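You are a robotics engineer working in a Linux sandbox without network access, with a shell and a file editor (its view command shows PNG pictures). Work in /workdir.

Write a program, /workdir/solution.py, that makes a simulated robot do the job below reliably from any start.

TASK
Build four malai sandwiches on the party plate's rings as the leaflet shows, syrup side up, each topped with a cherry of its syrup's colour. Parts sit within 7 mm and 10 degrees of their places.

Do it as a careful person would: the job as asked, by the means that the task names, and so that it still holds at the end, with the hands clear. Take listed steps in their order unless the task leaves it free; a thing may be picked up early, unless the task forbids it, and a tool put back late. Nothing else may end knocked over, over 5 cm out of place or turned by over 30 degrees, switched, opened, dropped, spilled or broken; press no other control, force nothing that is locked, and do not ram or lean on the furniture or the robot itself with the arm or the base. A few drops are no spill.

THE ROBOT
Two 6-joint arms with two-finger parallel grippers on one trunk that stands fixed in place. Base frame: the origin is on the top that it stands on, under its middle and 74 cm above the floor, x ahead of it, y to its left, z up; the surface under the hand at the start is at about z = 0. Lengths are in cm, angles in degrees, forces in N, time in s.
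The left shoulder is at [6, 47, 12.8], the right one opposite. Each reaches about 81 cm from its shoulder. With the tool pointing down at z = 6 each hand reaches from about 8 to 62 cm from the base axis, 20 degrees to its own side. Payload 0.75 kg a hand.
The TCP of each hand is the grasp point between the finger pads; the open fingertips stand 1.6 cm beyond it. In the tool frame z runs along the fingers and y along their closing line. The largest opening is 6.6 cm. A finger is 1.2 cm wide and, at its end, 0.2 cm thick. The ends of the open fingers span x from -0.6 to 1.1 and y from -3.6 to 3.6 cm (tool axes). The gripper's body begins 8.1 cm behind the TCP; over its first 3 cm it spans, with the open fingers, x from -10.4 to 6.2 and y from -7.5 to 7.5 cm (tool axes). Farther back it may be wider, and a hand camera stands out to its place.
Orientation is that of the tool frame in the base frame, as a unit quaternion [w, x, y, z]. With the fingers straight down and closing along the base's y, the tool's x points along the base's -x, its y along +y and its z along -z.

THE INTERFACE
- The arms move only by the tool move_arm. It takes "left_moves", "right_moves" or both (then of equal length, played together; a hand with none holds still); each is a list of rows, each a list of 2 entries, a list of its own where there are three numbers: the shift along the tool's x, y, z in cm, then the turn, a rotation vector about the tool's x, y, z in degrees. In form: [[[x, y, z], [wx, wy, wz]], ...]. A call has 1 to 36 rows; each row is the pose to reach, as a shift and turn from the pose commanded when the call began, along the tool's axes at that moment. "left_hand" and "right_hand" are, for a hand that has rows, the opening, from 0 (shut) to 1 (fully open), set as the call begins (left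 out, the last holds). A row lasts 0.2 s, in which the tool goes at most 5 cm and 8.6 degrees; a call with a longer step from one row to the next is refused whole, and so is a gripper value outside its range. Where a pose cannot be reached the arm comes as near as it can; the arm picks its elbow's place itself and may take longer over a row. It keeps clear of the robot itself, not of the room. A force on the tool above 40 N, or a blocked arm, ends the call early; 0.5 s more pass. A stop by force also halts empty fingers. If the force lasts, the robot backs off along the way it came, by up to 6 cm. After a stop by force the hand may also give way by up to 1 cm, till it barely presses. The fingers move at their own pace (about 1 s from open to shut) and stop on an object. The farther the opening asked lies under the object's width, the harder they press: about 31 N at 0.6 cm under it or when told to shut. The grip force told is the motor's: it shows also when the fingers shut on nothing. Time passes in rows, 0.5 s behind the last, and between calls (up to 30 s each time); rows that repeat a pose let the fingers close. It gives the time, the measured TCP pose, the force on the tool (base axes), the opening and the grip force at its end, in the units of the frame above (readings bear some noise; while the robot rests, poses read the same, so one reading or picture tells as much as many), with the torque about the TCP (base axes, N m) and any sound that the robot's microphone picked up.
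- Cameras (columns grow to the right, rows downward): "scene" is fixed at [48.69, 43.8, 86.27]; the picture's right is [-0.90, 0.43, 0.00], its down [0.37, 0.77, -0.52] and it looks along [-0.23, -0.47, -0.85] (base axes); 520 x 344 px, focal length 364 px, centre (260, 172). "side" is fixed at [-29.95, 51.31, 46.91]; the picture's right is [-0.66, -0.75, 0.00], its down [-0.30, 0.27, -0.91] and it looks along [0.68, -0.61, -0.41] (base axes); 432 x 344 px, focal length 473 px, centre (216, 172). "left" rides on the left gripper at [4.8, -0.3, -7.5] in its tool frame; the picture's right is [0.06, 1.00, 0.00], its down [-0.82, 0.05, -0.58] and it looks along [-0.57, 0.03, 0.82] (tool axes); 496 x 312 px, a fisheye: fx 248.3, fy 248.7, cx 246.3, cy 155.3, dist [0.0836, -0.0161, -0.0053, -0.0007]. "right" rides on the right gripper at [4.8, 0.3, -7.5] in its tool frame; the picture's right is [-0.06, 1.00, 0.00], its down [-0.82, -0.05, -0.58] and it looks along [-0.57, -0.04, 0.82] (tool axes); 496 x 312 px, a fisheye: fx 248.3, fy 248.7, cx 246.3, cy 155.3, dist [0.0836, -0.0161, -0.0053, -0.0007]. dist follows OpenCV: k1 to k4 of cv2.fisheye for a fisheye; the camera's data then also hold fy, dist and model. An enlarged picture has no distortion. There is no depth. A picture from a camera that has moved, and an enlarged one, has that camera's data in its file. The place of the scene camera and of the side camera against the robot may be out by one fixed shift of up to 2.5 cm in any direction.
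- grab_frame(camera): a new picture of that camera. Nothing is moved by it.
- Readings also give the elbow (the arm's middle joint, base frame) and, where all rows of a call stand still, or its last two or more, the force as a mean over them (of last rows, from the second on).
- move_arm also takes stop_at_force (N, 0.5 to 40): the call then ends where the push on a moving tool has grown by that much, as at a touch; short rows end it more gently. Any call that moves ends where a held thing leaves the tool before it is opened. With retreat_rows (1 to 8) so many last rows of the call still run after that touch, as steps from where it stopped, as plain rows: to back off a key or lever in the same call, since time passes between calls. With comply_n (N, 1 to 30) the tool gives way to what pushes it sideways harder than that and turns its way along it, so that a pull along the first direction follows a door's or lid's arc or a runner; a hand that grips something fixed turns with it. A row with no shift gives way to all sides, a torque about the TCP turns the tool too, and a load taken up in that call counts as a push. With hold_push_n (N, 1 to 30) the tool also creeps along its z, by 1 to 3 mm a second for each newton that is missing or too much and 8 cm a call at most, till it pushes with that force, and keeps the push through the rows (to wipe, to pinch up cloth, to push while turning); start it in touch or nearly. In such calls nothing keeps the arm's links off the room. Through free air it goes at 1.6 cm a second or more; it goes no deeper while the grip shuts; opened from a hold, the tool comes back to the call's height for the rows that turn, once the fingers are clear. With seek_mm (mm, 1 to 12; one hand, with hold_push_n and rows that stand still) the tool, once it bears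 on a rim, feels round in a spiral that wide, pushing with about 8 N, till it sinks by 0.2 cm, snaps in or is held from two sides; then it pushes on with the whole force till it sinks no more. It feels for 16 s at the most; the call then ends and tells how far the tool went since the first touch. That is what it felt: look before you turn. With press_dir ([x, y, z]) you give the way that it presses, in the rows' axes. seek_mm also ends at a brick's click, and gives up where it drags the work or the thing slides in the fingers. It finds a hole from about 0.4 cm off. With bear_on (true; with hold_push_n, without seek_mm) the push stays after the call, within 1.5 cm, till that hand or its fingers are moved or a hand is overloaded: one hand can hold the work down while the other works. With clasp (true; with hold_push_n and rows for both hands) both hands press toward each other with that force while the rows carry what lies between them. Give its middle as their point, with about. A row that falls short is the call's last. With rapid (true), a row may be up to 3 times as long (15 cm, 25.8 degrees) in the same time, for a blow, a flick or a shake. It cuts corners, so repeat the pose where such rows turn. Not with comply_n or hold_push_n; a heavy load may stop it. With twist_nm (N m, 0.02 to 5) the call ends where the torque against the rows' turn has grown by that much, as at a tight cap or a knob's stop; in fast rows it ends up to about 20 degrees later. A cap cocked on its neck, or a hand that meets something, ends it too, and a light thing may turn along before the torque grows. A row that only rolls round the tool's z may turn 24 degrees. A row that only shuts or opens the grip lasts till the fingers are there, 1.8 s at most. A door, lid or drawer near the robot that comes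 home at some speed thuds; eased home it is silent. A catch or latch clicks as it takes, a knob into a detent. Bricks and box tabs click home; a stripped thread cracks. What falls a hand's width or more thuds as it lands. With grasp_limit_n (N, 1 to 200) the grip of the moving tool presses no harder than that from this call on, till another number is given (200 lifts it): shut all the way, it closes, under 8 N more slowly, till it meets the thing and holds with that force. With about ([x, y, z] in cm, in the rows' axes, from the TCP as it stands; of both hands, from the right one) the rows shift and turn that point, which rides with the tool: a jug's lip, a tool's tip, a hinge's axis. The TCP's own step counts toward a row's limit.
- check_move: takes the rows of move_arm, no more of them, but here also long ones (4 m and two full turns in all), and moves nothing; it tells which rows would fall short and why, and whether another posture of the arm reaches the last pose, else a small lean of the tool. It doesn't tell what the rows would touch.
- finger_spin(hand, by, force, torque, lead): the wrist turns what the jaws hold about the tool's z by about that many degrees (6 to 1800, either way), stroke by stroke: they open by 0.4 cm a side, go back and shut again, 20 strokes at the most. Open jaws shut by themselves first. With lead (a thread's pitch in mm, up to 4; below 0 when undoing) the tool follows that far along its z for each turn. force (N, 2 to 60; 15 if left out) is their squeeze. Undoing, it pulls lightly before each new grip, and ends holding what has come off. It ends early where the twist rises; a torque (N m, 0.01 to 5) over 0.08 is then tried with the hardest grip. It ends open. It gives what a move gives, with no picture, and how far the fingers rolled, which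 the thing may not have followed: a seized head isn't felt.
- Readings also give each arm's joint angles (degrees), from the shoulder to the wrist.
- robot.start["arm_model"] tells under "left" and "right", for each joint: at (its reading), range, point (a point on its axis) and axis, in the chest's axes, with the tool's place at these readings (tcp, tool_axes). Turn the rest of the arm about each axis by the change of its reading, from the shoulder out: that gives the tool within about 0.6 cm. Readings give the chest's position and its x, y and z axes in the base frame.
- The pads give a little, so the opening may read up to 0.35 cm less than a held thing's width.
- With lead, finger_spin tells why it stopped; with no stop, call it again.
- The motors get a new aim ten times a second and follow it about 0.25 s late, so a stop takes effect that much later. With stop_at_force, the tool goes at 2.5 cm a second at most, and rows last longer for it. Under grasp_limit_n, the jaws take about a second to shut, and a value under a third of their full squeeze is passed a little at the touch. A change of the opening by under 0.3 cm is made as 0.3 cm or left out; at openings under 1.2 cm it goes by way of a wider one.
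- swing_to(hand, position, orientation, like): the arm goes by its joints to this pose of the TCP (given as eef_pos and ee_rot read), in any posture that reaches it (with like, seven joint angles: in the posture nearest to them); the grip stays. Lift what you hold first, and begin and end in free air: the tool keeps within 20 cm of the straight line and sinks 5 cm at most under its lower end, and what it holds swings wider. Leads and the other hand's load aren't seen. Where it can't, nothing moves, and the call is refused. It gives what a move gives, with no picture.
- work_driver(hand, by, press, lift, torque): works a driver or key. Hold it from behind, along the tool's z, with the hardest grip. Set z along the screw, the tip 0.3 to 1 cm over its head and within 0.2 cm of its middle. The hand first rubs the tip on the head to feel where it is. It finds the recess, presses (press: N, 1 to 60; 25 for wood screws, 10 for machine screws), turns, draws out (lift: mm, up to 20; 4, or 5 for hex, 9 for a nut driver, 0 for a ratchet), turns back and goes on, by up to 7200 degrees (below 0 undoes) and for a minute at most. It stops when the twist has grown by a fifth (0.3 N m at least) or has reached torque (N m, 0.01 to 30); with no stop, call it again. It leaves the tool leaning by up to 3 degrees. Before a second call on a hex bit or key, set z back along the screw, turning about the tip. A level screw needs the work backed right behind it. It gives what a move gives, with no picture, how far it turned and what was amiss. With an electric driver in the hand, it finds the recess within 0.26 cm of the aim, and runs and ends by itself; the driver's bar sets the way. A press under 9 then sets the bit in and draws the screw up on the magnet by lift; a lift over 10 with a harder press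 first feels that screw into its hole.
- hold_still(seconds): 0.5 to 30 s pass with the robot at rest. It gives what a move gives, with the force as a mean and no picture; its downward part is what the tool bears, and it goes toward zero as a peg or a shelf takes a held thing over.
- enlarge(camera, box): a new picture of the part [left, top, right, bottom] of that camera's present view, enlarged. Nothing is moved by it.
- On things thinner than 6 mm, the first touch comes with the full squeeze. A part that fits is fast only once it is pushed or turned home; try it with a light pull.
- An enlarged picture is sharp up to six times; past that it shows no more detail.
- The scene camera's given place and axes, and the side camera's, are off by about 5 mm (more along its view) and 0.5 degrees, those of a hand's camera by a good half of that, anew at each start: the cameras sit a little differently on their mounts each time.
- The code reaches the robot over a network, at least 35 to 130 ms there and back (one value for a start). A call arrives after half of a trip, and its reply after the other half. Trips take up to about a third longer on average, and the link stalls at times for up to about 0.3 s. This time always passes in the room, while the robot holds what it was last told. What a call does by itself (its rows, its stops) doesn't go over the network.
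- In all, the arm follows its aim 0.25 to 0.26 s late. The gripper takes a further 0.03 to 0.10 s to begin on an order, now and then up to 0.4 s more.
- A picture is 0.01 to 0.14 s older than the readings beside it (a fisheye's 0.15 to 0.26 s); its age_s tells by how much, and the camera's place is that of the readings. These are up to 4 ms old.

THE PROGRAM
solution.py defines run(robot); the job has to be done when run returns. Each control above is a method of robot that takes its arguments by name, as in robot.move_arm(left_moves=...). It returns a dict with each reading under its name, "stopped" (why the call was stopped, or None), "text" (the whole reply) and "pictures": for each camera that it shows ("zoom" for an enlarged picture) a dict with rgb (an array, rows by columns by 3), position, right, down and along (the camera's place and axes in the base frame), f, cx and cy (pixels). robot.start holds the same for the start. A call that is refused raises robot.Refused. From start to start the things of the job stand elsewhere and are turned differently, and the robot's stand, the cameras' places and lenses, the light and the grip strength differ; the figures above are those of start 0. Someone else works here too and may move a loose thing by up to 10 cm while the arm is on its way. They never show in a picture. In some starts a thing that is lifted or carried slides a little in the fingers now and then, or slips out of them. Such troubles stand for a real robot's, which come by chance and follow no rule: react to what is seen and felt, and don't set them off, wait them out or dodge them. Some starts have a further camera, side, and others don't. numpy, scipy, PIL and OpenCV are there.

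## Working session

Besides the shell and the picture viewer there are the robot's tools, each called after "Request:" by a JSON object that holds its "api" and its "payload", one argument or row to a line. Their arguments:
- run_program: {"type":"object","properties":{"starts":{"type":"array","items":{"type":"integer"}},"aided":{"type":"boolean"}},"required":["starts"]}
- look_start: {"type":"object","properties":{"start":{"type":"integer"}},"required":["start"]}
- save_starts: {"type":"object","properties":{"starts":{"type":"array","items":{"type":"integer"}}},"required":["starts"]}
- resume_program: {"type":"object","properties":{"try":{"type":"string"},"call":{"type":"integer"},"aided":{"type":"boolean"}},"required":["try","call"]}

Start 0 reads:
clock: 0.0
left_eef_pos: [34.78, 6.65, 21.08]
left_ee_rot: [-0.005, 0.001, 1.0, 0.006]
left_contact_force: [0.2, -0.5, -0.1]
left_wrist_torque: [0.0, 0.0, 0.03]
left_grip_width: 6.6
left_grip_force: 0.0
left_joint angles: [54.5, 30.6, 0.0, 48.9, 0.1, 101.4, 54.3]
left_elbow: [17.8, 30.4, 35.59]
right_eef_pos: [38.32, -33.5, 27.34]
right_ee_rot: [-0.005, -0.003, 1.0, -0.001]
right_contact_force: [-0.5, -0.2, 0.0]
right_wrist_torque: [-0.02, 0.03, 0.02]
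right_grip_width: 6.6
right_grip_force: 0.0
right_joint angles: [22.6, -0.8, 0.0, 82.4, 0.1, 99.0, 22.3]
right_elbow: [11.11, -44.9, 42.88]
chest position: [0.03, 0.01, 12.82]
chest axes: [[1.0, 0.0004, 0.0], [-0.0004, 1.0, 0.0], [0.0, 0.0, 1.0]]
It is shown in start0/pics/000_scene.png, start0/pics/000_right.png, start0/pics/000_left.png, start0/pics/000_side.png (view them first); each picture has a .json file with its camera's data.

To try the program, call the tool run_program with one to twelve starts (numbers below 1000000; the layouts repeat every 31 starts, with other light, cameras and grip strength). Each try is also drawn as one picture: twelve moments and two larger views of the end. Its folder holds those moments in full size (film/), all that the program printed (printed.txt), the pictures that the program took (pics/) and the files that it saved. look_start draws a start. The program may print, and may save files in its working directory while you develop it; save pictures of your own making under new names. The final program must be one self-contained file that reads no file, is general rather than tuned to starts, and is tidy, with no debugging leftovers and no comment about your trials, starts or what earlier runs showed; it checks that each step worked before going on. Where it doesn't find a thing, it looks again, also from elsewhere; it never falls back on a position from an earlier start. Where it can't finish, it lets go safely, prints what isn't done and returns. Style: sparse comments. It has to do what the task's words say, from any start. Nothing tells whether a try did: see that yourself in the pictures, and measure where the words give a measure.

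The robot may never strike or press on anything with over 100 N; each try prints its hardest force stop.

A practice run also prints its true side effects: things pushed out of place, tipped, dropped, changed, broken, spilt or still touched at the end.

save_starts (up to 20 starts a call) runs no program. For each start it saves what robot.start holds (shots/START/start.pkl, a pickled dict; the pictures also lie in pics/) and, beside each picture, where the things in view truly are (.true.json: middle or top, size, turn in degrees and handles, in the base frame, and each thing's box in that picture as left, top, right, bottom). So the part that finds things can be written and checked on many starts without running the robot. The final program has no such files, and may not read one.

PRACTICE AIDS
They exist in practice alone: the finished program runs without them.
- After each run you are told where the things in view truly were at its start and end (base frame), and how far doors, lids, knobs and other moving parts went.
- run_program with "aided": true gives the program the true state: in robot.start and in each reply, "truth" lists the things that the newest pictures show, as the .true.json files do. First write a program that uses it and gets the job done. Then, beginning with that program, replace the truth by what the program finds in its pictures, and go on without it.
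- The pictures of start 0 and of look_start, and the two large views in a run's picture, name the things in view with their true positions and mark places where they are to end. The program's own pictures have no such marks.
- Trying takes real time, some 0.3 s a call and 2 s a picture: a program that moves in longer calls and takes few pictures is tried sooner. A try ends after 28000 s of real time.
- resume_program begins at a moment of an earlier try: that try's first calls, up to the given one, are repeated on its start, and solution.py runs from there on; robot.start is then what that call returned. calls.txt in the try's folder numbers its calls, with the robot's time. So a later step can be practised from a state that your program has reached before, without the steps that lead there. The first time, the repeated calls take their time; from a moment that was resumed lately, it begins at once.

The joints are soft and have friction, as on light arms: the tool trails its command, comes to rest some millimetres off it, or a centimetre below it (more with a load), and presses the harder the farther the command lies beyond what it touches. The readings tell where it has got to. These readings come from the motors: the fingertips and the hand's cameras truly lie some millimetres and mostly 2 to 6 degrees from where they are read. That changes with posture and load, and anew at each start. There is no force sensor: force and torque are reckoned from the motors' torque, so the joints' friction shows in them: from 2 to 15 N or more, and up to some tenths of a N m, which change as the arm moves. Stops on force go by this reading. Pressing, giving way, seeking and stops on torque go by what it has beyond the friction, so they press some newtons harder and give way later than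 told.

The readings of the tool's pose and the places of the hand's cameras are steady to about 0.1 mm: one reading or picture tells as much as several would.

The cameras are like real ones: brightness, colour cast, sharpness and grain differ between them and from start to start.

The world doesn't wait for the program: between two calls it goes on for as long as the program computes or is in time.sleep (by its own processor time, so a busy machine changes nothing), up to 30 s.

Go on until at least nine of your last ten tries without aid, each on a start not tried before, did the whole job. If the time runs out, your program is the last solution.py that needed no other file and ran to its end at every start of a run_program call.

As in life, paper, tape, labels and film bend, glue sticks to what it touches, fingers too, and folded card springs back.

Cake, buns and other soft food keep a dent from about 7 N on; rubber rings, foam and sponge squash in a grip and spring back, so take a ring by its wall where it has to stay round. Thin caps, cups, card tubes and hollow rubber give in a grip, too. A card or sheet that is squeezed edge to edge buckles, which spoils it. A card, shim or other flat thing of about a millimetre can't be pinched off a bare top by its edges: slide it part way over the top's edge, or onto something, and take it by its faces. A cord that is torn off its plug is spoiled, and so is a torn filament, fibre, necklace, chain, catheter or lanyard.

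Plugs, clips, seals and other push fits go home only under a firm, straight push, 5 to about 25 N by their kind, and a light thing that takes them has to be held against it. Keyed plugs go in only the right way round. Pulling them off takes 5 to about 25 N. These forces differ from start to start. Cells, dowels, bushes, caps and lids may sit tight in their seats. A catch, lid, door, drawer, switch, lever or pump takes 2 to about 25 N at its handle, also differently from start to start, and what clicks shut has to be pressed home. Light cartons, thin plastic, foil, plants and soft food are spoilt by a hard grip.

```bash
cd /workdir; ls -laR . | head -50; for f in start0/pics/*.json; do echo $f; cat $f; echo; done; nproc; free -g; python3 -V
```

```text
.:
total 16
drwxr-xr-x  4 agent agent 4096 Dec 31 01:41 .
drwxr-xr-x 22 root  root  4096 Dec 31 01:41 ..
drwxr-xr-x  2 agent agent 4096 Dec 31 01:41 pics
drwxr-xr-x  3 agent agent 4096 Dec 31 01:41 start0

./pics:
total 8
drwxr-xr-x 2 agent agent 4096 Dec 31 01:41 .
drwxr-xr-x 4 agent agent 4096 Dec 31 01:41 ..

./start0:
total 12
drwxr-xr-x 3 agent agent 4096 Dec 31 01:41 .
drwxr-xr-x 4 agent agent 4096 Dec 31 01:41 ..
drwxr-xr-x 2 agent agent 4096 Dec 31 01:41 pics

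./start0/pics:
total 1020
drwxr-xr-x 2 agent agent   4096 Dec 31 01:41 .
drwxr-xr-x 3 agent agent   4096 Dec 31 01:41 ..
-rw-r--r-- 1 agent agent    270 Jan  1  1970 000_left.json
-rw-r--r-- 1 agent agent 257932 Jan  1  1970 000_left.png
-rw-r--r-- 1 agent agent    274 Jan  1  1970 000_right.json
-rw-r--r-- 1 agent agent 224826 Jan  1  1970 000_right.png
-rw-r--r-- 1 agent agent    192 Jan  1  1970 000_scene.json
-rw-r--r-- 1 agent agent 304236 Jan  1  1970 000_scene.png
-rw-r--r-- 1 agent agent    197 Jan  1  1970 000_side.json
-rw-r--r-- 1 agent agent 228070 Jan  1  1970 000_side.png
start0/pics/000_left.json
{"position": [30.24, 6.12, 28.64], "right": [-0.0587, 0.9982, 0.0113], "down": [0.822, 0.0419, 0.5679], "along": [0.5665, 0.0426, -0.823], "f": 248.3, "cx": 246.3, "cy": 155.3, "fy": 248.7, "dist": [0.0836, -0.0161, -0.0053, -0.0007], "model": "fisheye", "age_s": 0.235}
start0/pics/000_right.json
{"position": [33.65, -33.27, 34.9], "right": [0.0548, 0.9985, -0.0046], "down": [0.8217, -0.0424, 0.5684], "along": [0.5674, -0.035, -0.8227], "f": 248.3, "cx": 246.3, "cy": 155.3, "fy": 248.7, "dist": [0.0836, -0.0161, -0.0053, -0.0007], "model": "fisheye", "age_s": 0.165}
start0/pics/000_scene.json
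{"position": [48.69, 43.8, 86.27], "right": [-0.9009, 0.434, 0.0], "down": [0.3711, 0.7703, -0.5186], "along": [-0.2251, -0.4673, -0.855], "f": 364.0, "cx": 260.0, "cy": 172.0, "age_s": 0.086}
start0/pics/000_side.json
{"position": [-29.95, 51.31, 46.91], "right": [-0.6625, -0.7491, 0.0], "down": [-0.3048, 0.2696, -0.9135], "along": [0.6842, -0.6052, -0.4069], "f": 472.6, "cx": 216.0, "cy": 172.0, "age_s": 0.052}
2
               total        used        free      shared  buff/cache   available
Mem:               3           0           3           0           0           3
Swap:              0           0           0
Python 3.13.15
```

View /workdir/start0/pics/000_scene.png

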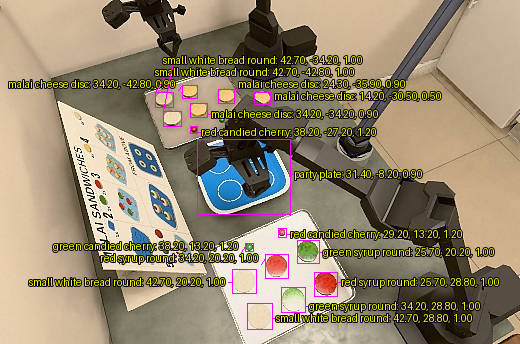

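View /workdir/start0/pics/000_right.png

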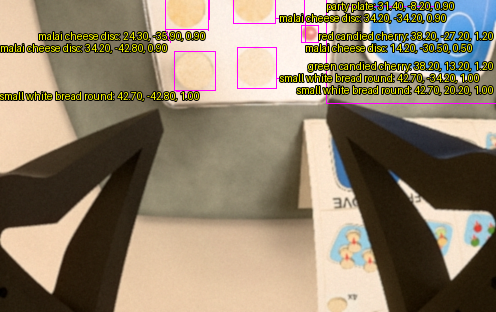

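View /workdir/start0/pics/000_left.png

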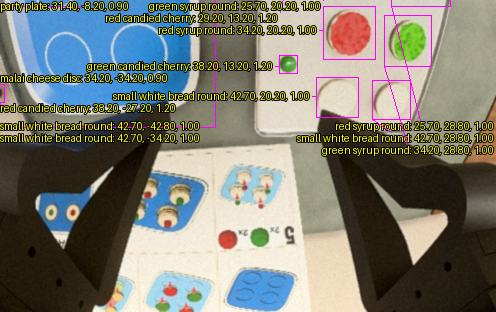

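View /workdir/start0/pics/000_side.png

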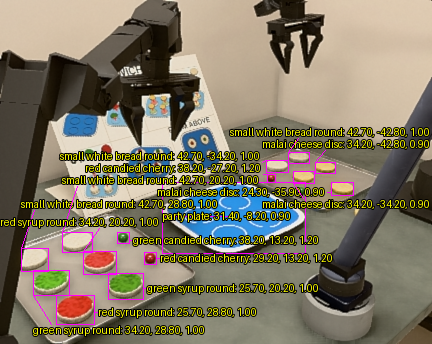

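Request:
{"api": "save_starts", "payload": {
  "starts": [0,1,2,3,4,5,6,7,8,9,10,11,12,13,14,15,16,17,18,19]
}}

```text
shots/0: start.pkl, pics/000_scene.true.json, pics/000_right.true.json, pics/000_left.true.json, pics/000_side.true.json
shots/1: start.pkl, pics/000_scene.true.json, pics/000_right.true.json, pics/000_left.true.json, pics/000_side.true.json
shots/2: start.pkl, pics/000_scene.true.json, pics/000_right.true.json, pics/000_left.true.json, pics/000_side.true.json
shots/3: start.pkl, pics/000_scene.true.json, pics/000_right.true.json, pics/000_left.true.json, pics/000_side.true.json
shots/4: start.pkl, pics/000_scene.true.json, pics/000_right.true.json, pics/000_left.true.json, pics/000_side.true.json
shots/5: start.pkl, pics/000_scene.true.json, pics/000_right.true.json, pics/000_left.true.json, pics/000_side.true.json
shots/6: start.pkl, pics/000_scene.true.json, pics/000_right.true.json, pics/000_left.true.json, pics/000_side.true.json
shots/7: start.pkl, pics/000_scene.true.json, pics/000_right.true.json, pics/000_left.true.json, pics/000_side.true.json
shots/8: start.pkl, pics/000_scene.true.json, pics/000_right.true.json, pics/000_left.true.json, pics/000_side.true.json
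shots/9: start.pkl, pics/000_scene.true.json, pics/000_right.true.json, pics/000_left.true.json, pics/000_side.true.json
shots/10: start.pkl, pics/000_scene.true.json, pics/000_right.true.json, pics/000_left.true.json, pics/000_side.true.json
shots/11: start.pkl, pics/000_scene.true.json, pics/000_right.true.json, pics/000_left.true.json, pics/000_side.true.json
shots/12: start.pkl, pics/000_scene.true.json, pics/000_right.true.json, pics/000_left.true.json, pics/000_side.true.json
shots/13: start.pkl, pics/000_scene.true.json, pics/000_right.true.json, pics/000_left.true.json, pics/000_side.true.json
shots/14: start.pkl, pics/000_scene.true.json, pics/000_right.true.json, pics/000_left.true.json, pics/000_side.true.json
shots/15: start.pkl, pics/000_scene.true.json, pics/000_right.true.json, pics/000_left.true.json, pics/000_side.true.json
shots/16: start.pkl, pics/000_scene.true.json, pics/000_right.true.json, pics/000_left.true.json, pics/000_side.true.json
shots/17: start.pkl, pics/000_scene.true.json, pics/000_right.true.json, pics/000_left.true.json, pics/000_side.true.json
shots/18: start.pkl, pics/000_scene.true.json, pics/000_right.true.json, pics/000_left.true.json, pics/000_side.true.json
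shots/19: start.pkl, pics/000_scene.true.json, pics/000_right.true.json, pics/000_left.true.json, pics/000_side.true.json
```

```bash
cd /workdir; ls -R shots/0; cat shots/0/pics/000_scene.true.json; echo; python3 -c "
import pickle,pprint
s=pickle.load(open('shots/0/start.pkl','rb'))
for k,v in s.items():
    if k=='pictures':
        for c,p in v.items():
            print(c,{a:(b.shape if a=='rgb' else b) for a,b in p.items()})
    else: print(k,':',v)
"; pip list 2>/dev/null
```

```text
shots/0:
pics
start.pkl

shots/0/pics:
000_left.json
000_left.png
000_left.true.json
000_right.json
000_right.png
000_right.true.json
000_scene.json
000_scene.png
000_scene.true.json
000_side.json
000_side.png
000_side.true.json
{"time_s": 0.0, "things": [{"name": "party plate", "centre": [31.4, -8.2, 0.9], "size": [23.6, 23.6, 1.7], "yaw": -3.0, "tilt": 0, "foot_top_z": [0.0, 1.7], "box": [197, 139, 290, 214]}, {"name": "red syrup round", "centre": [25.7, 28.8, 1.0], "size": [5.4, 5.4, 1.2], "yaw": -90.0, "tilt": 0, "foot_top_z": [0.4, 1.6], "box": [314, 272, 337, 296]}, {"name": "malai cheese disc", "centre": [24.3, -35.9, 0.9], "size": [5.0, 5.0, 0.9], "yaw": -101.0, "tilt": 0, "foot_top_z": [0.4, 1.3], "box": [218, 89, 234, 103]}, {"name": "small white bread round", "centre": [42.7, 28.8, 1.0], "size": [5.4, 5.4, 1.2], "yaw": -90.0, "tilt": 0, "foot_top_z": [0.4, 1.6], "box": [247, 303, 272, 329]}, {"name": "red candied cherry", "centre": [29.2, 13.2, 1.2], "size": [2.0, 2.0, 1.6], "yaw": -90.0, "tilt": 0, "foot_top_z": [0.4, 2.0], "box": [278, 228, 286, 237]}, {"name": "green syrup round", "centre": [34.2, 28.8, 1.0], "size": [5.4, 5.4, 1.2], "yaw": -90.0, "tilt": 0, "foot_top_z": [0.4, 1.6], "box": [281, 287, 305, 312]}, {"name": "malai cheese disc", "centre": [34.2, -42.8, 0.9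], "size": [5.0, 5.0, 0.9], "yaw": -90.0, "tilt": 0, "foot_top_z": [0.4, 1.3], "box": [182, 85, 197, 98]}, {"name": "small white bread round", "centre": [42.7, 20.2, 1.0], "size": [5.4, 5.4, 1.2], "yaw": -90.0, "tilt": 0, "foot_top_z": [0.4, 1.6], "box": [232, 269, 256, 293]}, {"name": "green candied cherry", "centre": [38.2, 13.2, 1.2], "size": [2.0, 2.0, 1.6], "yaw": -90.0, "tilt": 0, "foot_top_z": [0.4, 2.0], "box": [245, 243, 253, 251]}, {"name": "red syrup round", "centre": [34.2, 20.2, 1.0], "size": [5.4, 5.4, 1.2], "yaw": -90.0, "tilt": 0, "foot_top_z": [0.4, 1.6], "box": [265, 254, 288, 278]}, {"name": "malai cheese disc", "centre": [34.2, -34.2, 0.9], "size": [5.0, 5.0, 0.9], "yaw": -90.0, "tilt": 0, "foot_top_z": [0.4, 1.3], "box": [190, 103, 207, 117]}, {"name": "small white bread round", "centre": [42.7, -42.8, 1.0], "size": [5.4, 5.4, 1.2], "yaw": -90.0, "tilt": 0, "foot_top_z": [0.4, 1.6], "box": [155, 92, 173, 107]}, {"name": "red candied cherry", "centre": [38.2, -27.2, 1.2], "size": [2.0, 2.0, 1.6], "yaw": -90.0, "tilt": 0, "foot_top_z": [0.4, 2.0], "box": [190, 126, 197, 133]}, {"name": "green syrup round", "centre": [25.7, 20.2, 1.0], "size": [5.4, 5.4, 1.2], "yaw": -90.0, "tilt": 0, "foot_top_z": [0.4, 1.6], "box": [297, 240, 319, 263]}, {"name": "malai cheese disc", "centre": [14.2, -30.5, 0.5], "size": [5.0, 5.0, 0.9], "yaw": -55.0, "tilt": 0, "foot_top_z": [0.0, 0.9], "box": [254, 92, 270, 104]}, {"name": "small white bread round", "centre": [42.7, -34.2, 1.0], "size": [5.4, 5.4, 1.2], "yaw": -90.0, "tilt": 0, "foot_top_z": [0.4, 1.6], "box": [163, 111, 181, 126]}]}
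stopped : None
text : clock: 0.0
left_eef_pos: [34.78, 6.65, 21.08]
left_ee_rot: [-0.005, 0.001, 1.0, 0.006]
left_contact_force: [0.2, -0.5, -0.1]
left_wrist_torque: [0.0, 0.0, 0.03]
left_grip_width: 6.6
left_grip_force: 0.0
left_joint angles: [54.5, 30.6, 0.0, 48.9, 0.1, 101.4, 54.3]
left_elbow: [17.8, 30.4, 35.59]
right_eef_pos: [38.32, -33.5, 27.34]
right_ee_rot: [-0.005, -0.003, 1.0, -0.001]
right_contact_force: [-0.5, -0.2, 0.0]
right_wrist_torque: [-0.02, 0.03, 0.02]
right_grip_width: 6.6
right_grip_force: 0.0
right_joint angles: [22.6, -0.8, 0.0, 82.4, 0.1, 99.0, 22.3]
right_elbow: [11.11, -44.9, 42.88]
chest position: [0.03, 0.01, 12.82]
chest axes: [[1.0, 0.0004, 0.0], [-0.0004, 1.0, 0.0], [0.0, 0.0, 1.0]]
clock : 0.0
left_eef_pos : [34.78, 6.65, 21.08]
left_ee_rot : [-0.005, 0.001, 1.0, 0.006]
left_contact_force : [0.2, -0.5, -0.1]
left_wrist_torque : [0.0, 0.0, 0.03]
left_grip_width : 6.6
left_grip_force : 0.0
left_joint angles : [54.5, 30.6, 0.0, 48.9, 0.1, 101.4, 54.3]
left_elbow : [17.8, 30.4, 35.59]
right_eef_pos : [38.32, -33.5, 27.34]
right_ee_rot : [-0.005, -0.003, 1.0, -0.001]
right_contact_force : [-0.5, -0.2, 0.0]
right_wrist_torque : [-0.02, 0.03, 0.02]
right_grip_width : 6.6
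right_grip_force : 0.0
right_joint angles : [22.6, -0.8, 0.0, 82.4, 0.1, 99.0, 22.3]
right_elbow : [11.11, -44.9, 42.88]
chest position : [0.03, 0.01, 12.82]
chest axes : [[1.0, 0.0004, 0.0], [-0.0004, 1.0, 0.0], [0.0, 0.0, 1.0]]
scene {'position': array([48.69, 43.8 , 86.27]), 'right': array([-0.9009,  0.434 ,  0.    ]), 'down': array([ 0.3711,  0.7703, -0.5186]), 'along': array([-0.2251, -0.4673, -0.855 ]), 'f': 364.0, 'cx': 260.0, 'cy': 172.0, 'age_s': 0.086, 'rgb': (344, 520, 3)}
right {'position': array([ 33.65, -33.27,  34.9 ]), 'right': array([ 0.0548,  0.9985, -0.0046]), 'down': array([ 0.8217, -0.0424,  0.5684]), 'along': array([ 0.5674, -0.035 , -0.8227]), 'f': 248.3, 'cx': 246.3, 'cy': 155.3, 'fy': 248.7, 'dist': array([ 0.0836, -0.0161, -0.0053, -0.0007]), 'model': 'fisheye', 'age_s': 0.165, 'rgb': (312, 496, 3)}
left {'position': array([30.24,  6.12, 28.64]), 'right': array([-0.0587,  0.9982,  0.0113]), 'down': array([0.822 , 0.0419, 0.5679]), 'along': array([ 0.5665,  0.0426, -0.823 ]), 'f': 248.3, 'cx': 246.3, 'cy': 155.3, 'fy': 248.7, 'dist': array([ 0.0836, -0.0161, -0.0053, -0.0007]), 'model': 'fisheye', 'age_s': 0.235, 'rgb': (312, 496, 3)}
side {'position': array([-29.95,  51.31,  46.91]), 'right': array([-0.6625, -0.7491,  0.    ]), 'down': array([-0.3048,  0.2696, -0.9135]), 'along': array([ 0.6842, -0.6052, -0.4069]), 'f': 472.6, 'cx': 216.0, 'cy': 172.0, 'age_s': 0.052, 'rgb': (344, 432, 3)}
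arm_model : {'left': {'at': [54.48, 30.64, 0.0, 48.88, 0.08, 101.43, 54.33], 'range': [[-175.0, 175.0], [-104.0, 70.0], [0.0, 0.0], [2.0, 178.0], [-175.0, 175.0], [-105.0, 126.0], [-175.0, 175.0]], 'point': [[6.0, 47.0, -4.8], [6.0, 47.0, 0.0], [6.0, 47.0, 0.0], [17.86, 30.39, 22.78], [29.28, 14.38, 26.42], [35.0, 6.38, 28.24], [34.89, 6.51, 17.77]], 'axis': [[0.0, 0.0, -1.0], [0.8139, 0.581, 0.0], [0.0, 0.0, 0.0], [0.8139, 0.581, 0.0], [-0.5713, 0.8003, -0.1819], [0.8141, 0.5808, -0.0013], [0.0106, -0.0127, 0.9999]], 'slides': [False, False, False, False, False, False, False], 'tcp': [34.79, 6.63, 8.27], 'tool_axes': [[-1.0, 0.002, 0.0099], [0.0021, 0.9999, 0.0127], [-0.0098, 0.0127, -0.9999]]}, 'right': {'at': [22.62, -0.83, 0.0, 82.36, 0.08, 99.03, 22.34], 'range': [[-175.0, 175.0], [-104.0, 70.0], [0.0, 0.0], [2.0, 178.0], [-175.0, 175.0], [-105.0, 126.0], [-175.0, 175.0]], 'point': [[6.0, -47.0, -4.8], [6.0, -47.0, 0.0], [6.0, -47.0, 0.0], [11.09, -44.88, 30.09], [29.35, -37.27, 33.04], [38.48, -33.47, 34.51], [38.38, -33.49, 24.04]], 'axis': [[0.0, 0.0, 1.0], [-0.3846, 0.9231, 0.0], [0.0, 0.0, 0.0], [-0.3846, 0.9231, 0.0], [0.913, 0.3804, 0.1474], [-0.3848, 0.923, 0.0013], [-0.0095, -0.0025, -1.0]], 'slides': [False, False, False, False, False, False, False], 'tcp': [38.3, -33.52, 14.54], 'tool_axes': [[-1.0, -0.0042, 0.0087], [-0.0042, 1.0, -0.0025], [-0.0087, -0.0025, -1.0]]}}
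```

Request:
{"api": "save_starts", "payload": {
  "starts": [20,21,22,23,24,25,26,27,28,29,30]
}}

```text
shots/20: start.pkl, pics/000_scene.true.json, pics/000_right.true.json, pics/000_left.true.json, pics/000_side.true.json
shots/21: start.pkl, pics/000_scene.true.json, pics/000_right.true.json, pics/000_left.true.json, pics/000_side.true.json
shots/22: start.pkl, pics/000_scene.true.json, pics/000_right.true.json, pics/000_left.true.json, pics/000_side.true.json
shots/23: start.pkl, pics/000_scene.true.json, pics/000_right.true.json, pics/000_left.true.json, pics/000_side.true.json
shots/24: start.pkl, pics/000_scene.true.json, pics/000_right.true.json, pics/000_left.true.json, pics/000_side.true.json
shots/25: start.pkl, pics/000_scene.true.json, pics/000_right.true.json, pics/000_left.true.json, pics/000_side.true.json
shots/26: start.pkl, pics/000_scene.true.json, pics/000_right.true.json, pics/000_left.true.json, pics/000_side.true.json
shots/27: start.pkl, pics/000_scene.true.json, pics/000_right.true.json, pics/000_left.true.json, pics/000_side.true.json
shots/28: start.pkl, pics/000_scene.true.json, pics/000_right.true.json, pics/000_left.true.json, pics/000_side.true.json
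shots/29: start.pkl, pics/000_scene.true.json, pics/000_right.true.json, pics/000_left.true.json, pics/000_side.true.json
shots/30: start.pkl, pics/000_scene.true.json, pics/000_right.true.json, pics/000_left.true.json, pics/000_side.true.json
```

```bash
cd /workdir; mkdir -p dev; cat > dev/mont.py <<'E'
import pickle,sys,numpy as np,cv2
def mont(ims,cols,scale=1):
    h=max(i.shape[0] for i in ims);w=max(i.shape[1] for i in ims)
    rows=(len(ims)+cols-1)//cols
    M=np.zeros((rows*h,cols*w,3),np.uint8)
    for k,i in enumerate(ims):
        M[k//cols*h:k//cols*h+i.shape[0],k%cols*w:k%cols*w+i.shape[1]]=i
    return cv2.resize(M,None,fx=scale,fy=scale,interpolation=cv2.INTER_CUBIC) if scale!=1 else M
if __name__=='__main__':
    cam=sys.argv[1];st=[int(x) for x in sys.argv[2].split(',')]
    ims=[]
    for s in st:
        d=pickle.load(open(f'shots/{s}/start.pkl','rb'))
        if cam in d['pictures']:
            i=d['pictures'][cam]['rgb'][...,::-1].copy();cv2.putText(i,str(s),(5,20),0,.7,(0,0,255),2);ims.append(i)
    cv2.imwrite('dev/m.png',mont(ims,int(sys.argv[3]),float(sys.argv[4]) if len(sys.argv)>4 else 1))
E
python3 dev/mont.py scene 0,1,2,3,4,5,6,7,8,9,10,11 3; python3 -c "
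import numpy,scipy,cv2,PIL;print(numpy.__version__,scipy.__version__,cv2.__version__,PIL.__version__)"
```

```text
2.3.5 1.16.1 4.12.0 12.3.0
```

View /workdir/dev/m.png

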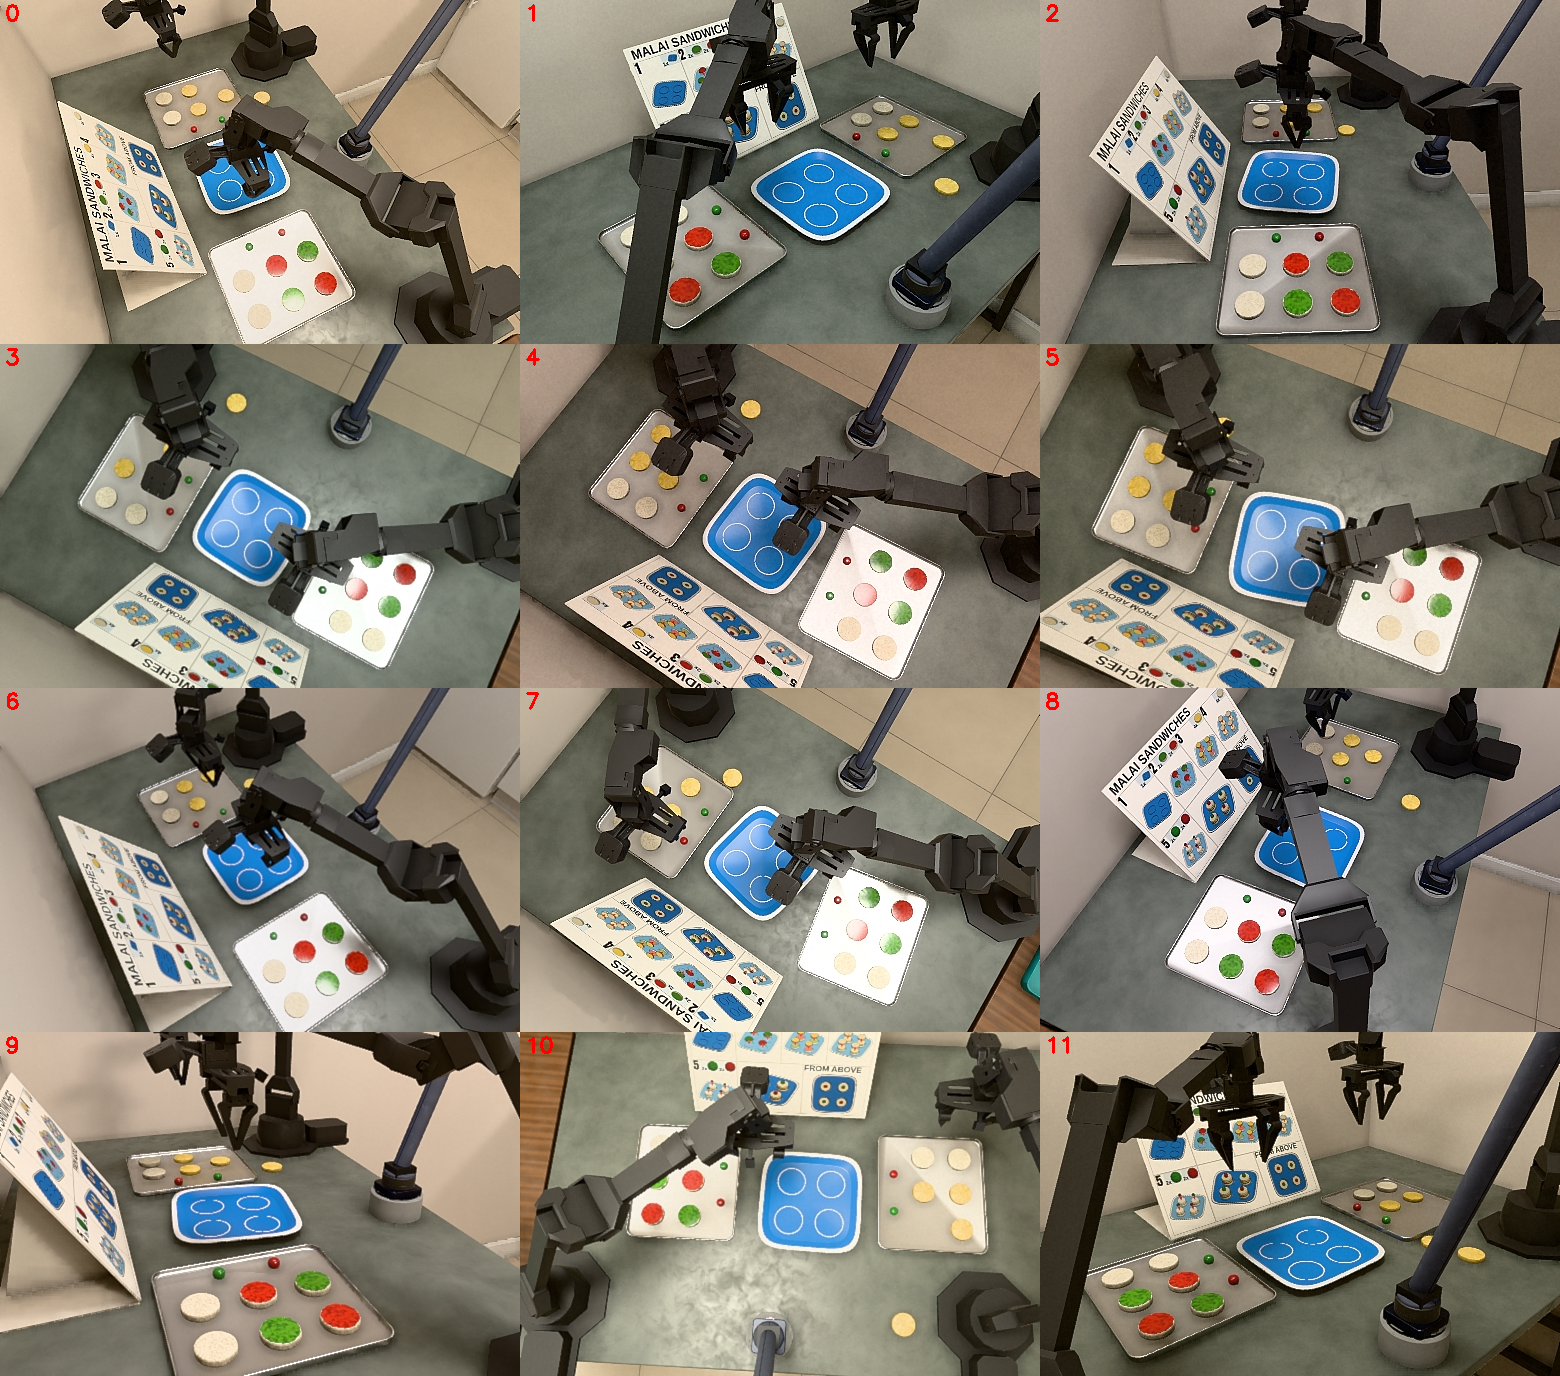

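```bash
cd /workdir; cat > dev/truths.py <<'E'
import json,glob,pickle
for s in range(31):
    T={}
    for f in glob.glob(f'shots/{s}/pics/*.true.json'):
        for t in json.load(open(f))['things']:
            T[(t['name'],tuple(t['centre']))]=t
    d=pickle.load(open(f'shots/{s}/start.pkl','rb'))
    print('START',s,len(T),d['left_eef_pos'],d['right_eef_pos'],d['chest position'],d['arm_model']['left']['point'][1],d['arm_model']['right']['point'][1])
    ab={'party plate':'P','red syrup round':'R','green syrup round':'G','malai cheese disc':'C','small white bread round':'W','red candied cherry':'r','green candied cherry':'g'}
    print('   ',' '.join(f"{ab.get(k[0],k[0])}({k[1][0]},{k[1][1]})"+(f"yaw{T[k]['yaw']} {T[k]['size']}" if k[0]=='party plate' else '') for k in sorted(T)))
E
python3 dev/truths.py; python3 dev/mont.py scene 12,13,14,15,16,17,18,19,20,21,22,23 3
```

```text
START 0 16 [34.78, 6.65, 21.08] [38.32, -33.5, 27.34] [0.03, 0.01, 12.82] [6.0, 47.0, 0.0] [6.0, -47.0, 0.0]
    g(38.2,13.2) G(25.7,20.2) G(34.2,28.8) C(14.2,-30.5) C(24.3,-35.9) C(34.2,-42.8) C(34.2,-34.2) P(31.4,-8.2)yaw-3.0 [23.6, 23.6, 1.7] r(29.2,13.2) r(38.2,-27.2) R(25.7,28.8) R(34.2,20.2) W(42.7,-42.8) W(42.7,-34.2) W(42.7,20.2) W(42.7,28.8)
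START 1 16 [35.18, 4.11, 20.98] [33.04, -25.73, 25.05] [0.01, -0.0, 12.82] [6.0, 47.0, 0.0] [6.0, -47.0, 0.0]
    g(39.2,12.7) G(26.6,19.5) G(35.0,28.2) C(13.6,-29.3) C(23.3,-42.5) C(34.4,-43.7) C(34.4,-35.1) P(29.9,-7.2)yaw-88.0 [23.6, 23.6, 1.7] r(30.2,12.5) r(38.4,-28.1) R(26.5,28.1) R(35.1,19.6) W(42.9,-43.7) W(42.9,-35.1) W(43.5,28.3) W(43.6,19.7)
START 2 16 [34.02, 9.83, 21.15] [31.83, -15.65, 24.39] [-0.0, -0.0, 12.81] [6.0, 47.0, 0.0] [6.0, -47.0, 0.0]
    g(38.8,18.6) G(26.5,26.0) G(35.2,34.3) C(17.2,-23.8) C(25.5,-37.6) C(34.2,-37.8) C(34.2,-29.2) P(34.9,-0.5)yaw170.0 [23.6, 23.6, 1.7] r(29.8,18.9) r(38.2,-22.2) R(26.8,34.6) R(35.0,25.7) W(42.7,-37.8) W(42.7,-29.2) W(43.5,25.5) W(43.7,34.1)
START 3 16 [35.3, 3.53, 21.14] [28.12, -21.64, 31.8] [0.0, -0.02, 12.82] [6.0, 47.0, 0.0] [6.0, -47.0, 0.0]
    g(38.8,11.7) G(26.3,18.9) G(35.0,27.3) C(6.6,-28.4) C(25.0,-36.5) C(34.6,-45.1) C(34.8,-36.5) P(33.1,-10.1)yaw85.0 [23.6, 23.6, 1.7] r(29.8,11.8) r(38.9,-29.6) R(26.5,27.5) R(34.8,18.7) W(43.1,-45.3) W(43.2,-36.7) W(43.3,18.6) W(43.5,27.2)
START 4 16 [29.0, 0.99, 20.95] [29.28, -19.99, 28.89] [0.01, -0.0, 12.81] [6.0, 47.0, 0.0] [6.0, -47.0, 0.0]
    g(38.5,12.4) G(25.6,18.5) G(33.5,27.7) C(8.4,-28.0) C(26.1,-43.2) C(34.6,-43.4) C(34.8,-34.9) P(33.7,-8.0)yaw-95.0 [23.6, 23.6, 1.7] r(29.5,11.8) r(39.0,-28.0) R(25.0,27.1) R(34.1,19.1) W(42.0,28.2) W(42.5,19.6) W(43.1,-43.7) W(43.3,-35.1)
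START 5 16 [35.24, 3.69, 21.05] [29.15, -20.16, 27.23] [0.0, 0.01, 12.8] [6.0, 47.0, 0.0] [6.0, -47.0, 0.0]
    g(38.2,13.2) G(25.7,20.2) G(34.2,28.8) C(14.3,-30.9) C(25.7,-42.8) C(34.2,-42.8) C(34.2,-34.2) P(34.9,-6.5)yaw11.0 [23.6, 23.6, 1.7] r(29.2,13.2) r(38.2,-27.2) R(25.7,28.8) R(34.2,20.2) W(42.7,-42.8) W(42.7,-34.2) W(42.7,20.2) W(42.7,28.8)
START 6 16 [35.33, 3.18, 20.97] [34.32, -23.96, 21.27] [0.02, 0.01, 12.8] [6.0, 47.0, 0.0] [6.0, -47.0, 0.0]
    g(38.2,13.2) G(25.7,20.2) G(34.2,28.8) C(15.9,-32.3) C(25.7,-42.8) C(34.2,-42.8) C(34.2,-34.2) P(30.0,-8.2)yaw-89.0 [23.6, 23.6, 1.7] r(29.2,13.2) r(38.2,-27.2) R(25.7,28.8) R(34.2,20.2) W(42.7,-42.8) W(42.7,-34.2) W(42.7,20.2) W(42.7,28.8)
START 7 16 [28.99, 2.38, 26.07] [39.08, -26.68, 21.2] [0.01, -0.0, 12.83] [6.0, 47.0, 0.0] [6.0, -47.0, 0.0]
    g(38.2,14.9) G(24.6,19.3) G(31.2,29.4) C(17.5,-26.8) C(25.7,-34.2) C(34.2,-42.8) C(34.2,-34.2) P(31.7,-7.6)yaw-100.0 [23.6, 23.6, 1.7] r(29.4,13.1) r(38.2,-27.2) R(22.9,27.7) R(32.9,20.9) W(39.5,31.1) W(41.2,22.6) W(42.7,-42.8) W(42.7,-34.2)
START 8 16 [33.64, 11.17, 23.93] [36.48, -20.48, 21.2] [-0.01, 0.01, 12.8] [6.0, 47.0, 0.0] [6.0, -47.0, 0.0]
    g(39.3,20.3) G(26.8,27.4) G(35.4,35.9) C(11.2,-23.3) C(25.8,-35.6) C(33.8,-39.5) C(34.3,-30.9) P(31.3,0.5)yaw-94.0 [23.6, 23.6, 1.7] r(30.3,20.3) r(38.7,-24.2) R(26.9,36.0) R(35.3,27.3) W(42.2,-40.1) W(42.8,-31.5) W(43.8,27.3) W(43.9,35.9)
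START 9 16 [35.11, 4.92, 20.94] [36.4, -29.86, 23.92] [0.02, -0.01, 12.8] [6.0, 47.0, 0.0] [6.0, -47.0, 0.0]
    g(38.8,11.5) G(26.3,18.4) G(34.7,27.1) C(14.7,-30.6) C(25.9,-37.7) C(34.2,-42.8) C(34.2,-34.2) P(30.7,-8.4)yaw-98.0 [23.6, 23.6, 1.7] r(29.8,11.4) r(38.2,-27.2) R(26.2,27.0) R(34.8,18.5) W(42.7,-42.8) W(42.7,-34.2) W(43.2,27.1) W(43.3,18.5)
START 10 16 [35.11, 4.7, 20.98] [43.26, -35.6, 21.24] [-0.01, -0.0, 12.8] [6.0, 47.0, 0.0] [6.0, -47.0, 0.0]
    g(38.2,13.2) G(25.7,20.2) G(34.2,28.8) C(3.8,-29.2) C(25.7,-42.8) C(34.2,-42.8) C(34.2,-34.2) P(30.6,-7.7)yaw-92.0 [23.6, 23.6, 1.7] r(29.2,13.2) r(38.2,-27.2) R(25.7,28.8) R(34.2,20.2) W(42.7,-42.8) W(42.7,-34.2) W(42.7,20.2) W(42.7,28.8)
START 11 16 [35.09, 5.13, 20.94] [33.45, -25.13, 24.53] [0.0, 0.01, 12.8] [6.0, 47.0, 0.0] [6.0, -47.0, 0.0]
    g(38.8,11.9) G(26.3,19.0) G(34.9,27.5) C(9.0,-29.2) C(16.7,-27.6) C(34.2,-42.8) C(34.2,-34.2) P(29.6,-5.3)yaw-90.0 [23.6, 23.6, 1.7] r(29.8,12.0) r(38.2,-27.2) R(26.4,27.6) R(34.8,18.9) W(42.7,-42.8) W(42.7,-34.2) W(43.3,18.9) W(43.4,27.5)
START 12 16 [35.39, 2.5, 21.03] [39.13, -34.93, 25.0] [0.0, -0.0, 12.81] [6.0, 47.0, 0.0] [6.0, -47.0, 0.0]
    g(39.4,12.2) G(26.7,18.8) G(35.0,27.6) C(7.5,-31.4) C(24.9,-28.2) C(34.7,-43.9) C(34.8,-35.3) P(33.1,-8.5)yaw-86.0 [23.6, 23.6, 1.7] r(30.4,11.9) r(39.0,-28.4) R(26.5,27.4) R(35.2,19.1) W(43.2,-44.1) W(43.3,-35.5) W(43.5,27.9) W(43.7,19.3)
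START 13 16 [35.29, 2.96, 21.05] [35.12, -27.81, 24.55] [0.01, 0.01, 12.79] [6.0, 47.0, 0.0] [6.0, -47.0, 0.0]
    g(38.4,14.1) G(25.6,20.6) G(33.8,29.6) C(15.3,-31.3) C(25.1,-44.8) C(34.2,-42.8) C(34.2,-34.2) P(29.5,-5.5)yaw180.0 [23.6, 23.6, 1.7] r(29.4,13.8) r(38.2,-27.2) R(25.3,29.2) R(34.1,21.0) W(42.3,29.9) W(42.6,21.3) W(42.7,-42.8) W(42.7,-34.2)
START 14 16 [34.92, 5.89, 21.0] [37.15, -37.71, 23.66] [-0.01, -0.0, 12.81] [6.0, 47.0, 0.0] [6.0, -47.0, 0.0]
    g(38.7,12.3) G(25.7,18.3) G(33.5,27.5) C(13.8,-31.8) C(23.7,-43.0) C(33.5,-44.1) C(34.2,-35.5) P(30.2,-9.4)yaw-85.0 [23.6, 23.6, 1.7] r(29.7,11.6) r(38.7,-28.8) R(25.0,26.9) R(34.2,19.0) W(42.0,-44.7) W(42.0,28.2) W(42.6,-36.2) W(42.6,19.6)
START 15 16 [35.21, 3.81, 21.01] [33.81, -24.66, 27.7] [0.02, 0.01, 12.8] [6.0, 47.0, 0.0] [6.0, -47.0, 0.0]
    g(38.4,14.3) G(26.1,21.6) G(34.8,30.0) C(24.5,-34.4) C(24.8,-41.7) C(33.3,-42.2) C(33.9,-33.6) P(30.0,-5.3)yaw-89.0 [23.6, 23.6, 1.7] r(29.4,14.6) r(38.3,-26.9) R(26.3,30.2) R(34.6,21.4) W(41.8,-42.8) W(42.4,-34.2) W(43.1,21.2) W(43.3,29.8)
START 16 16 [35.04, 5.4, 20.99] [35.88, -26.61, 25.7] [-0.01, 0.0, 12.81] [6.0, 47.0, 0.0] [6.0, -47.0, 0.0]
    g(38.4,12.1) G(25.4,18.1) G(33.2,27.3) C(16.6,-37.6) C(24.5,-38.6) C(35.3,-33.7) C(35.4,-42.3) P(33.3,-7.4)yaw-93.0 [23.6, 23.6, 1.7] r(29.4,11.4) r(39.2,-26.6) R(24.7,26.7) R(33.8,18.8) W(41.7,28.0) W(42.3,19.4) W(43.8,-33.6) W(43.9,-42.2)
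START 17 16 [34.83, 6.48, 21.13] [30.24, -18.4, 28.19] [0.0, -0.01, 12.8] [6.0, 47.0, 0.0] [6.0, -47.0, 0.0]
    g(38.2,18.2) G(25.7,25.2) G(34.2,33.8) C(7.8,-24.7) C(25.7,-37.8) C(34.2,-37.8) C(34.2,-29.2) P(24.0,-1.7)yaw-10.0 [23.6, 23.6, 1.7] r(29.2,18.2) r(38.2,-22.2) R(25.7,33.8) R(34.2,25.2) W(42.7,-37.8) W(42.7,-29.2) W(42.7,25.2) W(42.7,33.8)
START 18 16 [28.34, 6.37, 27.15] [33.27, -25.42, 23.89] [-0.0, -0.0, 12.8] [6.0, 47.0, 0.0] [6.0, -47.0, 0.0]
    g(38.7,13.8) G(26.3,21.0) G(35.0,29.5) C(14.8,-31.0) C(25.7,-42.8) C(34.2,-42.8) C(34.2,-34.2) P(31.9,-8.9)yaw-93.0 [23.6, 23.6, 1.7] r(29.7,13.9) r(38.2,-27.2) R(26.5,29.6) R(34.8,20.9) W(42.7,-42.8) W(42.7,-34.2) W(43.3,20.7) W(43.5,29.3)
START 19 16 [34.53, 8.07, 21.12] [30.21, -18.41, 25.55] [-0.0, -0.01, 12.8] [6.0, 47.0, 0.0] [6.0, -47.0, 0.0]
    g(39.0,15.1) G(26.0,21.1) G(33.8,30.3) C(11.9,-28.8) C(25.7,-34.2) C(34.2,-42.8) C(34.2,-34.2) P(36.1,-6.5)yaw-84.0 [23.6, 23.6, 1.7] r(30.0,14.4) r(38.2,-27.2) R(25.4,29.7) R(34.5,21.7) W(42.3,31.0) W(42.7,-42.8) W(42.7,-34.2) W(43.0,22.4)
START 20 16 [28.42, 6.02, 26.44] [30.4, -18.18, 28.09] [-0.0, -0.01, 12.79] [6.0, 47.0, 0.0] [6.0, -47.0, 0.0]
    g(38.2,19.9) G(25.6,26.6) G(33.9,35.4) C(15.6,-27.2) C(26.0,-31.9) C(35.2,-36.8) C(35.2,-28.2) P(31.1,-1.2)yaw-77.0 [23.6, 23.6, 1.7] r(29.2,19.7) r(39.1,-21.2) R(25.4,35.2) R(34.1,26.8) W(42.4,35.6) W(42.6,27.0) W(43.7,-36.8) W(43.7,-28.2)
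START 21 16 [34.68, 7.15, 21.14] [37.28, -19.03, 21.24] [0.01, 0.01, 12.8] [6.0, 47.0, 0.0] [6.0, -47.0, 0.0]
    g(33.3,17.7) G(21.1,25.1) G(29.9,33.4) C(7.2,-24.7) C(20.8,-35.3) C(29.3,-35.4) C(29.4,-26.8) P(26.1,-1.5)yaw-90.0 [23.6, 23.6, 1.7] r(24.3,18.0) r(33.5,-19.9) R(21.4,33.7) R(29.6,24.8) W(37.8,-35.5) W(37.9,-26.9) W(38.1,24.5) W(38.4,33.1)
START 22 16 [35.05, 5.23, 20.97] [38.37, -27.9, 21.26] [0.0, 0.02, 12.79] [6.0, 47.0, 0.0] [6.0, -47.0, 0.0]
    g(39.1,11.5) G(26.3,17.8) G(34.2,26.9) C(24.2,-32.7) C(24.8,-40.5) C(33.2,-41.4) C(34.1,-32.9) P(30.7,-7.0)yaw-90.0 [23.6, 23.6, 1.7] r(30.2,11.0) r(38.8,-26.3) R(25.7,26.4) R(34.7,18.3) W(41.7,-42.3) W(42.6,-33.7) W(42.7,27.4) W(43.2,18.8)
START 23 16 [35.37, 2.74, 21.01] [29.98, -29.26, 34.02] [-0.02, -0.01, 12.8] [6.0, 47.0, 0.0] [6.0, -47.0, 0.0]
    g(38.8,12.6) G(26.1,19.3) G(34.4,28.1) C(6.3,-28.2) C(25.7,-35.3) C(34.4,-44.2) C(34.7,-35.6) P(33.4,-6.6)yaw-87.0 [23.6, 23.6, 1.7] r(29.8,12.4) r(38.9,-28.7) R(25.9,27.9) R(34.6,19.5) W(42.9,-44.5) W(42.9,28.3) W(43.1,19.7) W(43.2,-35.9)
START 24 16 [28.95, 1.65, 21.05] [31.27, -27.81, 30.21] [-0.0, -0.02, 12.81] [6.0, 47.0, 0.0] [6.0, -47.0, 0.0]
    g(38.7,13.8) G(26.3,21.0) G(35.0,29.4) C(15.9,-31.7) C(25.7,-42.8) C(34.2,-42.8) C(34.2,-34.2) P(33.8,-7.9)yaw-173.0 [23.6, 23.6, 1.7] r(29.7,13.9) r(38.2,-27.2) R(26.5,29.6) R(34.8,20.8) W(42.7,-42.8) W(42.7,-34.2) W(43.3,20.7) W(43.5,29.3)
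START 25 16 [34.0, 9.92, 21.23] [36.8, -19.83, 21.29] [-0.0, -0.0, 12.8] [6.0, 47.0, 0.0] [6.0, -47.0, 0.0]
    g(38.6,19.2) G(26.1,26.1) G(34.5,34.7) C(24.2,-22.6) C(26.0,-38.1) C(34.5,-38.5) C(34.9,-29.9) P(34.4,-1.1)yaw3.0 [23.6, 23.6, 1.7] r(29.6,19.1) r(39.1,-23.0) R(26.0,34.7) R(34.6,26.1) W(43.0,-38.8) W(43.0,34.8) W(43.1,26.2) W(43.4,-30.2)
START 26 16 [35.33, 2.87, 20.91] [37.27, -35.06, 23.69] [0.01, -0.0, 12.81] [6.0, 47.0, 0.0] [6.0, -47.0, 0.0]
    g(38.5,11.8) G(26.0,18.7) G(34.4,27.4) C(9.4,-29.7) C(25.7,-34.2) C(34.2,-42.8) C(34.2,-34.2) P(35.3,-6.8)yaw-84.0 [23.6, 23.6, 1.7] r(29.5,11.7) r(38.2,-27.2) R(25.9,27.3) R(34.5,18.8) W(42.7,-42.8) W(42.7,-34.2) W(42.9,27.4) W(43.0,18.8)
START 27 16 [34.69, 7.24, 23.33] [32.93, -25.81, 23.81] [0.01, -0.0, 12.8] [6.0, 47.0, 0.0] [6.0, -47.0, 0.0]
    g(38.4,14.9) G(26.3,22.5) G(35.3,30.7) C(12.3,-30.3) C(23.9,-31.7) C(34.2,-42.8) C(34.2,-34.2) P(34.4,-4.8)yaw-98.0 [23.6, 23.6, 1.7] r(29.5,15.3) r(38.2,-27.2) R(26.8,31.1) R(34.8,22.1) W(42.7,-42.8) W(42.7,-34.2) W(43.3,21.6) W(43.7,30.2)
START 28 16 [34.54, 8.04, 21.07] [26.95, -22.93, 32.72] [0.0, -0.02, 12.8] [6.0, 47.0, 0.0] [6.0, -47.0, 0.0]
    g(38.2,13.2) G(25.7,20.2) G(34.2,28.8) C(17.4,-31.5) C(23.4,-45.2) C(34.2,-42.8) C(34.2,-34.2) P(31.9,-7.2)yaw-93.0 [23.6, 23.6, 1.7] r(29.2,13.2) r(38.2,-27.2) R(25.7,28.8) R(34.2,20.2) W(42.7,-42.8) W(42.7,-34.2) W(42.7,20.2) W(42.7,28.8)
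START 29 16 [34.31, 8.95, 25.14] [31.3, -16.58, 28.04] [-0.01, 0.03, 12.8] [6.0, 47.0, 0.0] [6.0, -47.0, 0.0]
    g(39.1,19.5) G(26.0,25.3) G(33.6,34.7) C(8.0,-30.8) C(25.6,-32.9) C(34.2,-37.8) C(34.2,-29.2) P(34.3,-0.6)yaw-89.0 [23.6, 23.6, 1.7] r(30.1,18.7) r(38.2,-22.2) R(25.2,33.9) R(34.4,26.1) W(42.1,35.5) W(42.7,-37.8) W(42.7,-29.2) W(42.9,26.9)
START 30 16 [35.2, 4.11, 21.01] [29.42, -19.76, 27.83] [-0.02, -0.01, 12.79] [6.0, 47.0, 0.0] [6.0, -47.0, 0.0]
    g(38.2,11.2) G(25.7,18.2) G(34.2,26.8) C(17.4,-36.4) C(25.7,-42.8) C(34.2,-42.8) C(34.2,-34.2) P(33.0,-6.5)yaw-91.0 [23.6, 23.6, 1.7] r(29.2,11.2) r(38.2,-27.2) R(25.7,26.8) R(34.2,18.2) W(42.7,-42.8) W(42.7,-34.2) W(42.7,18.2) W(42.7,26.8)
```

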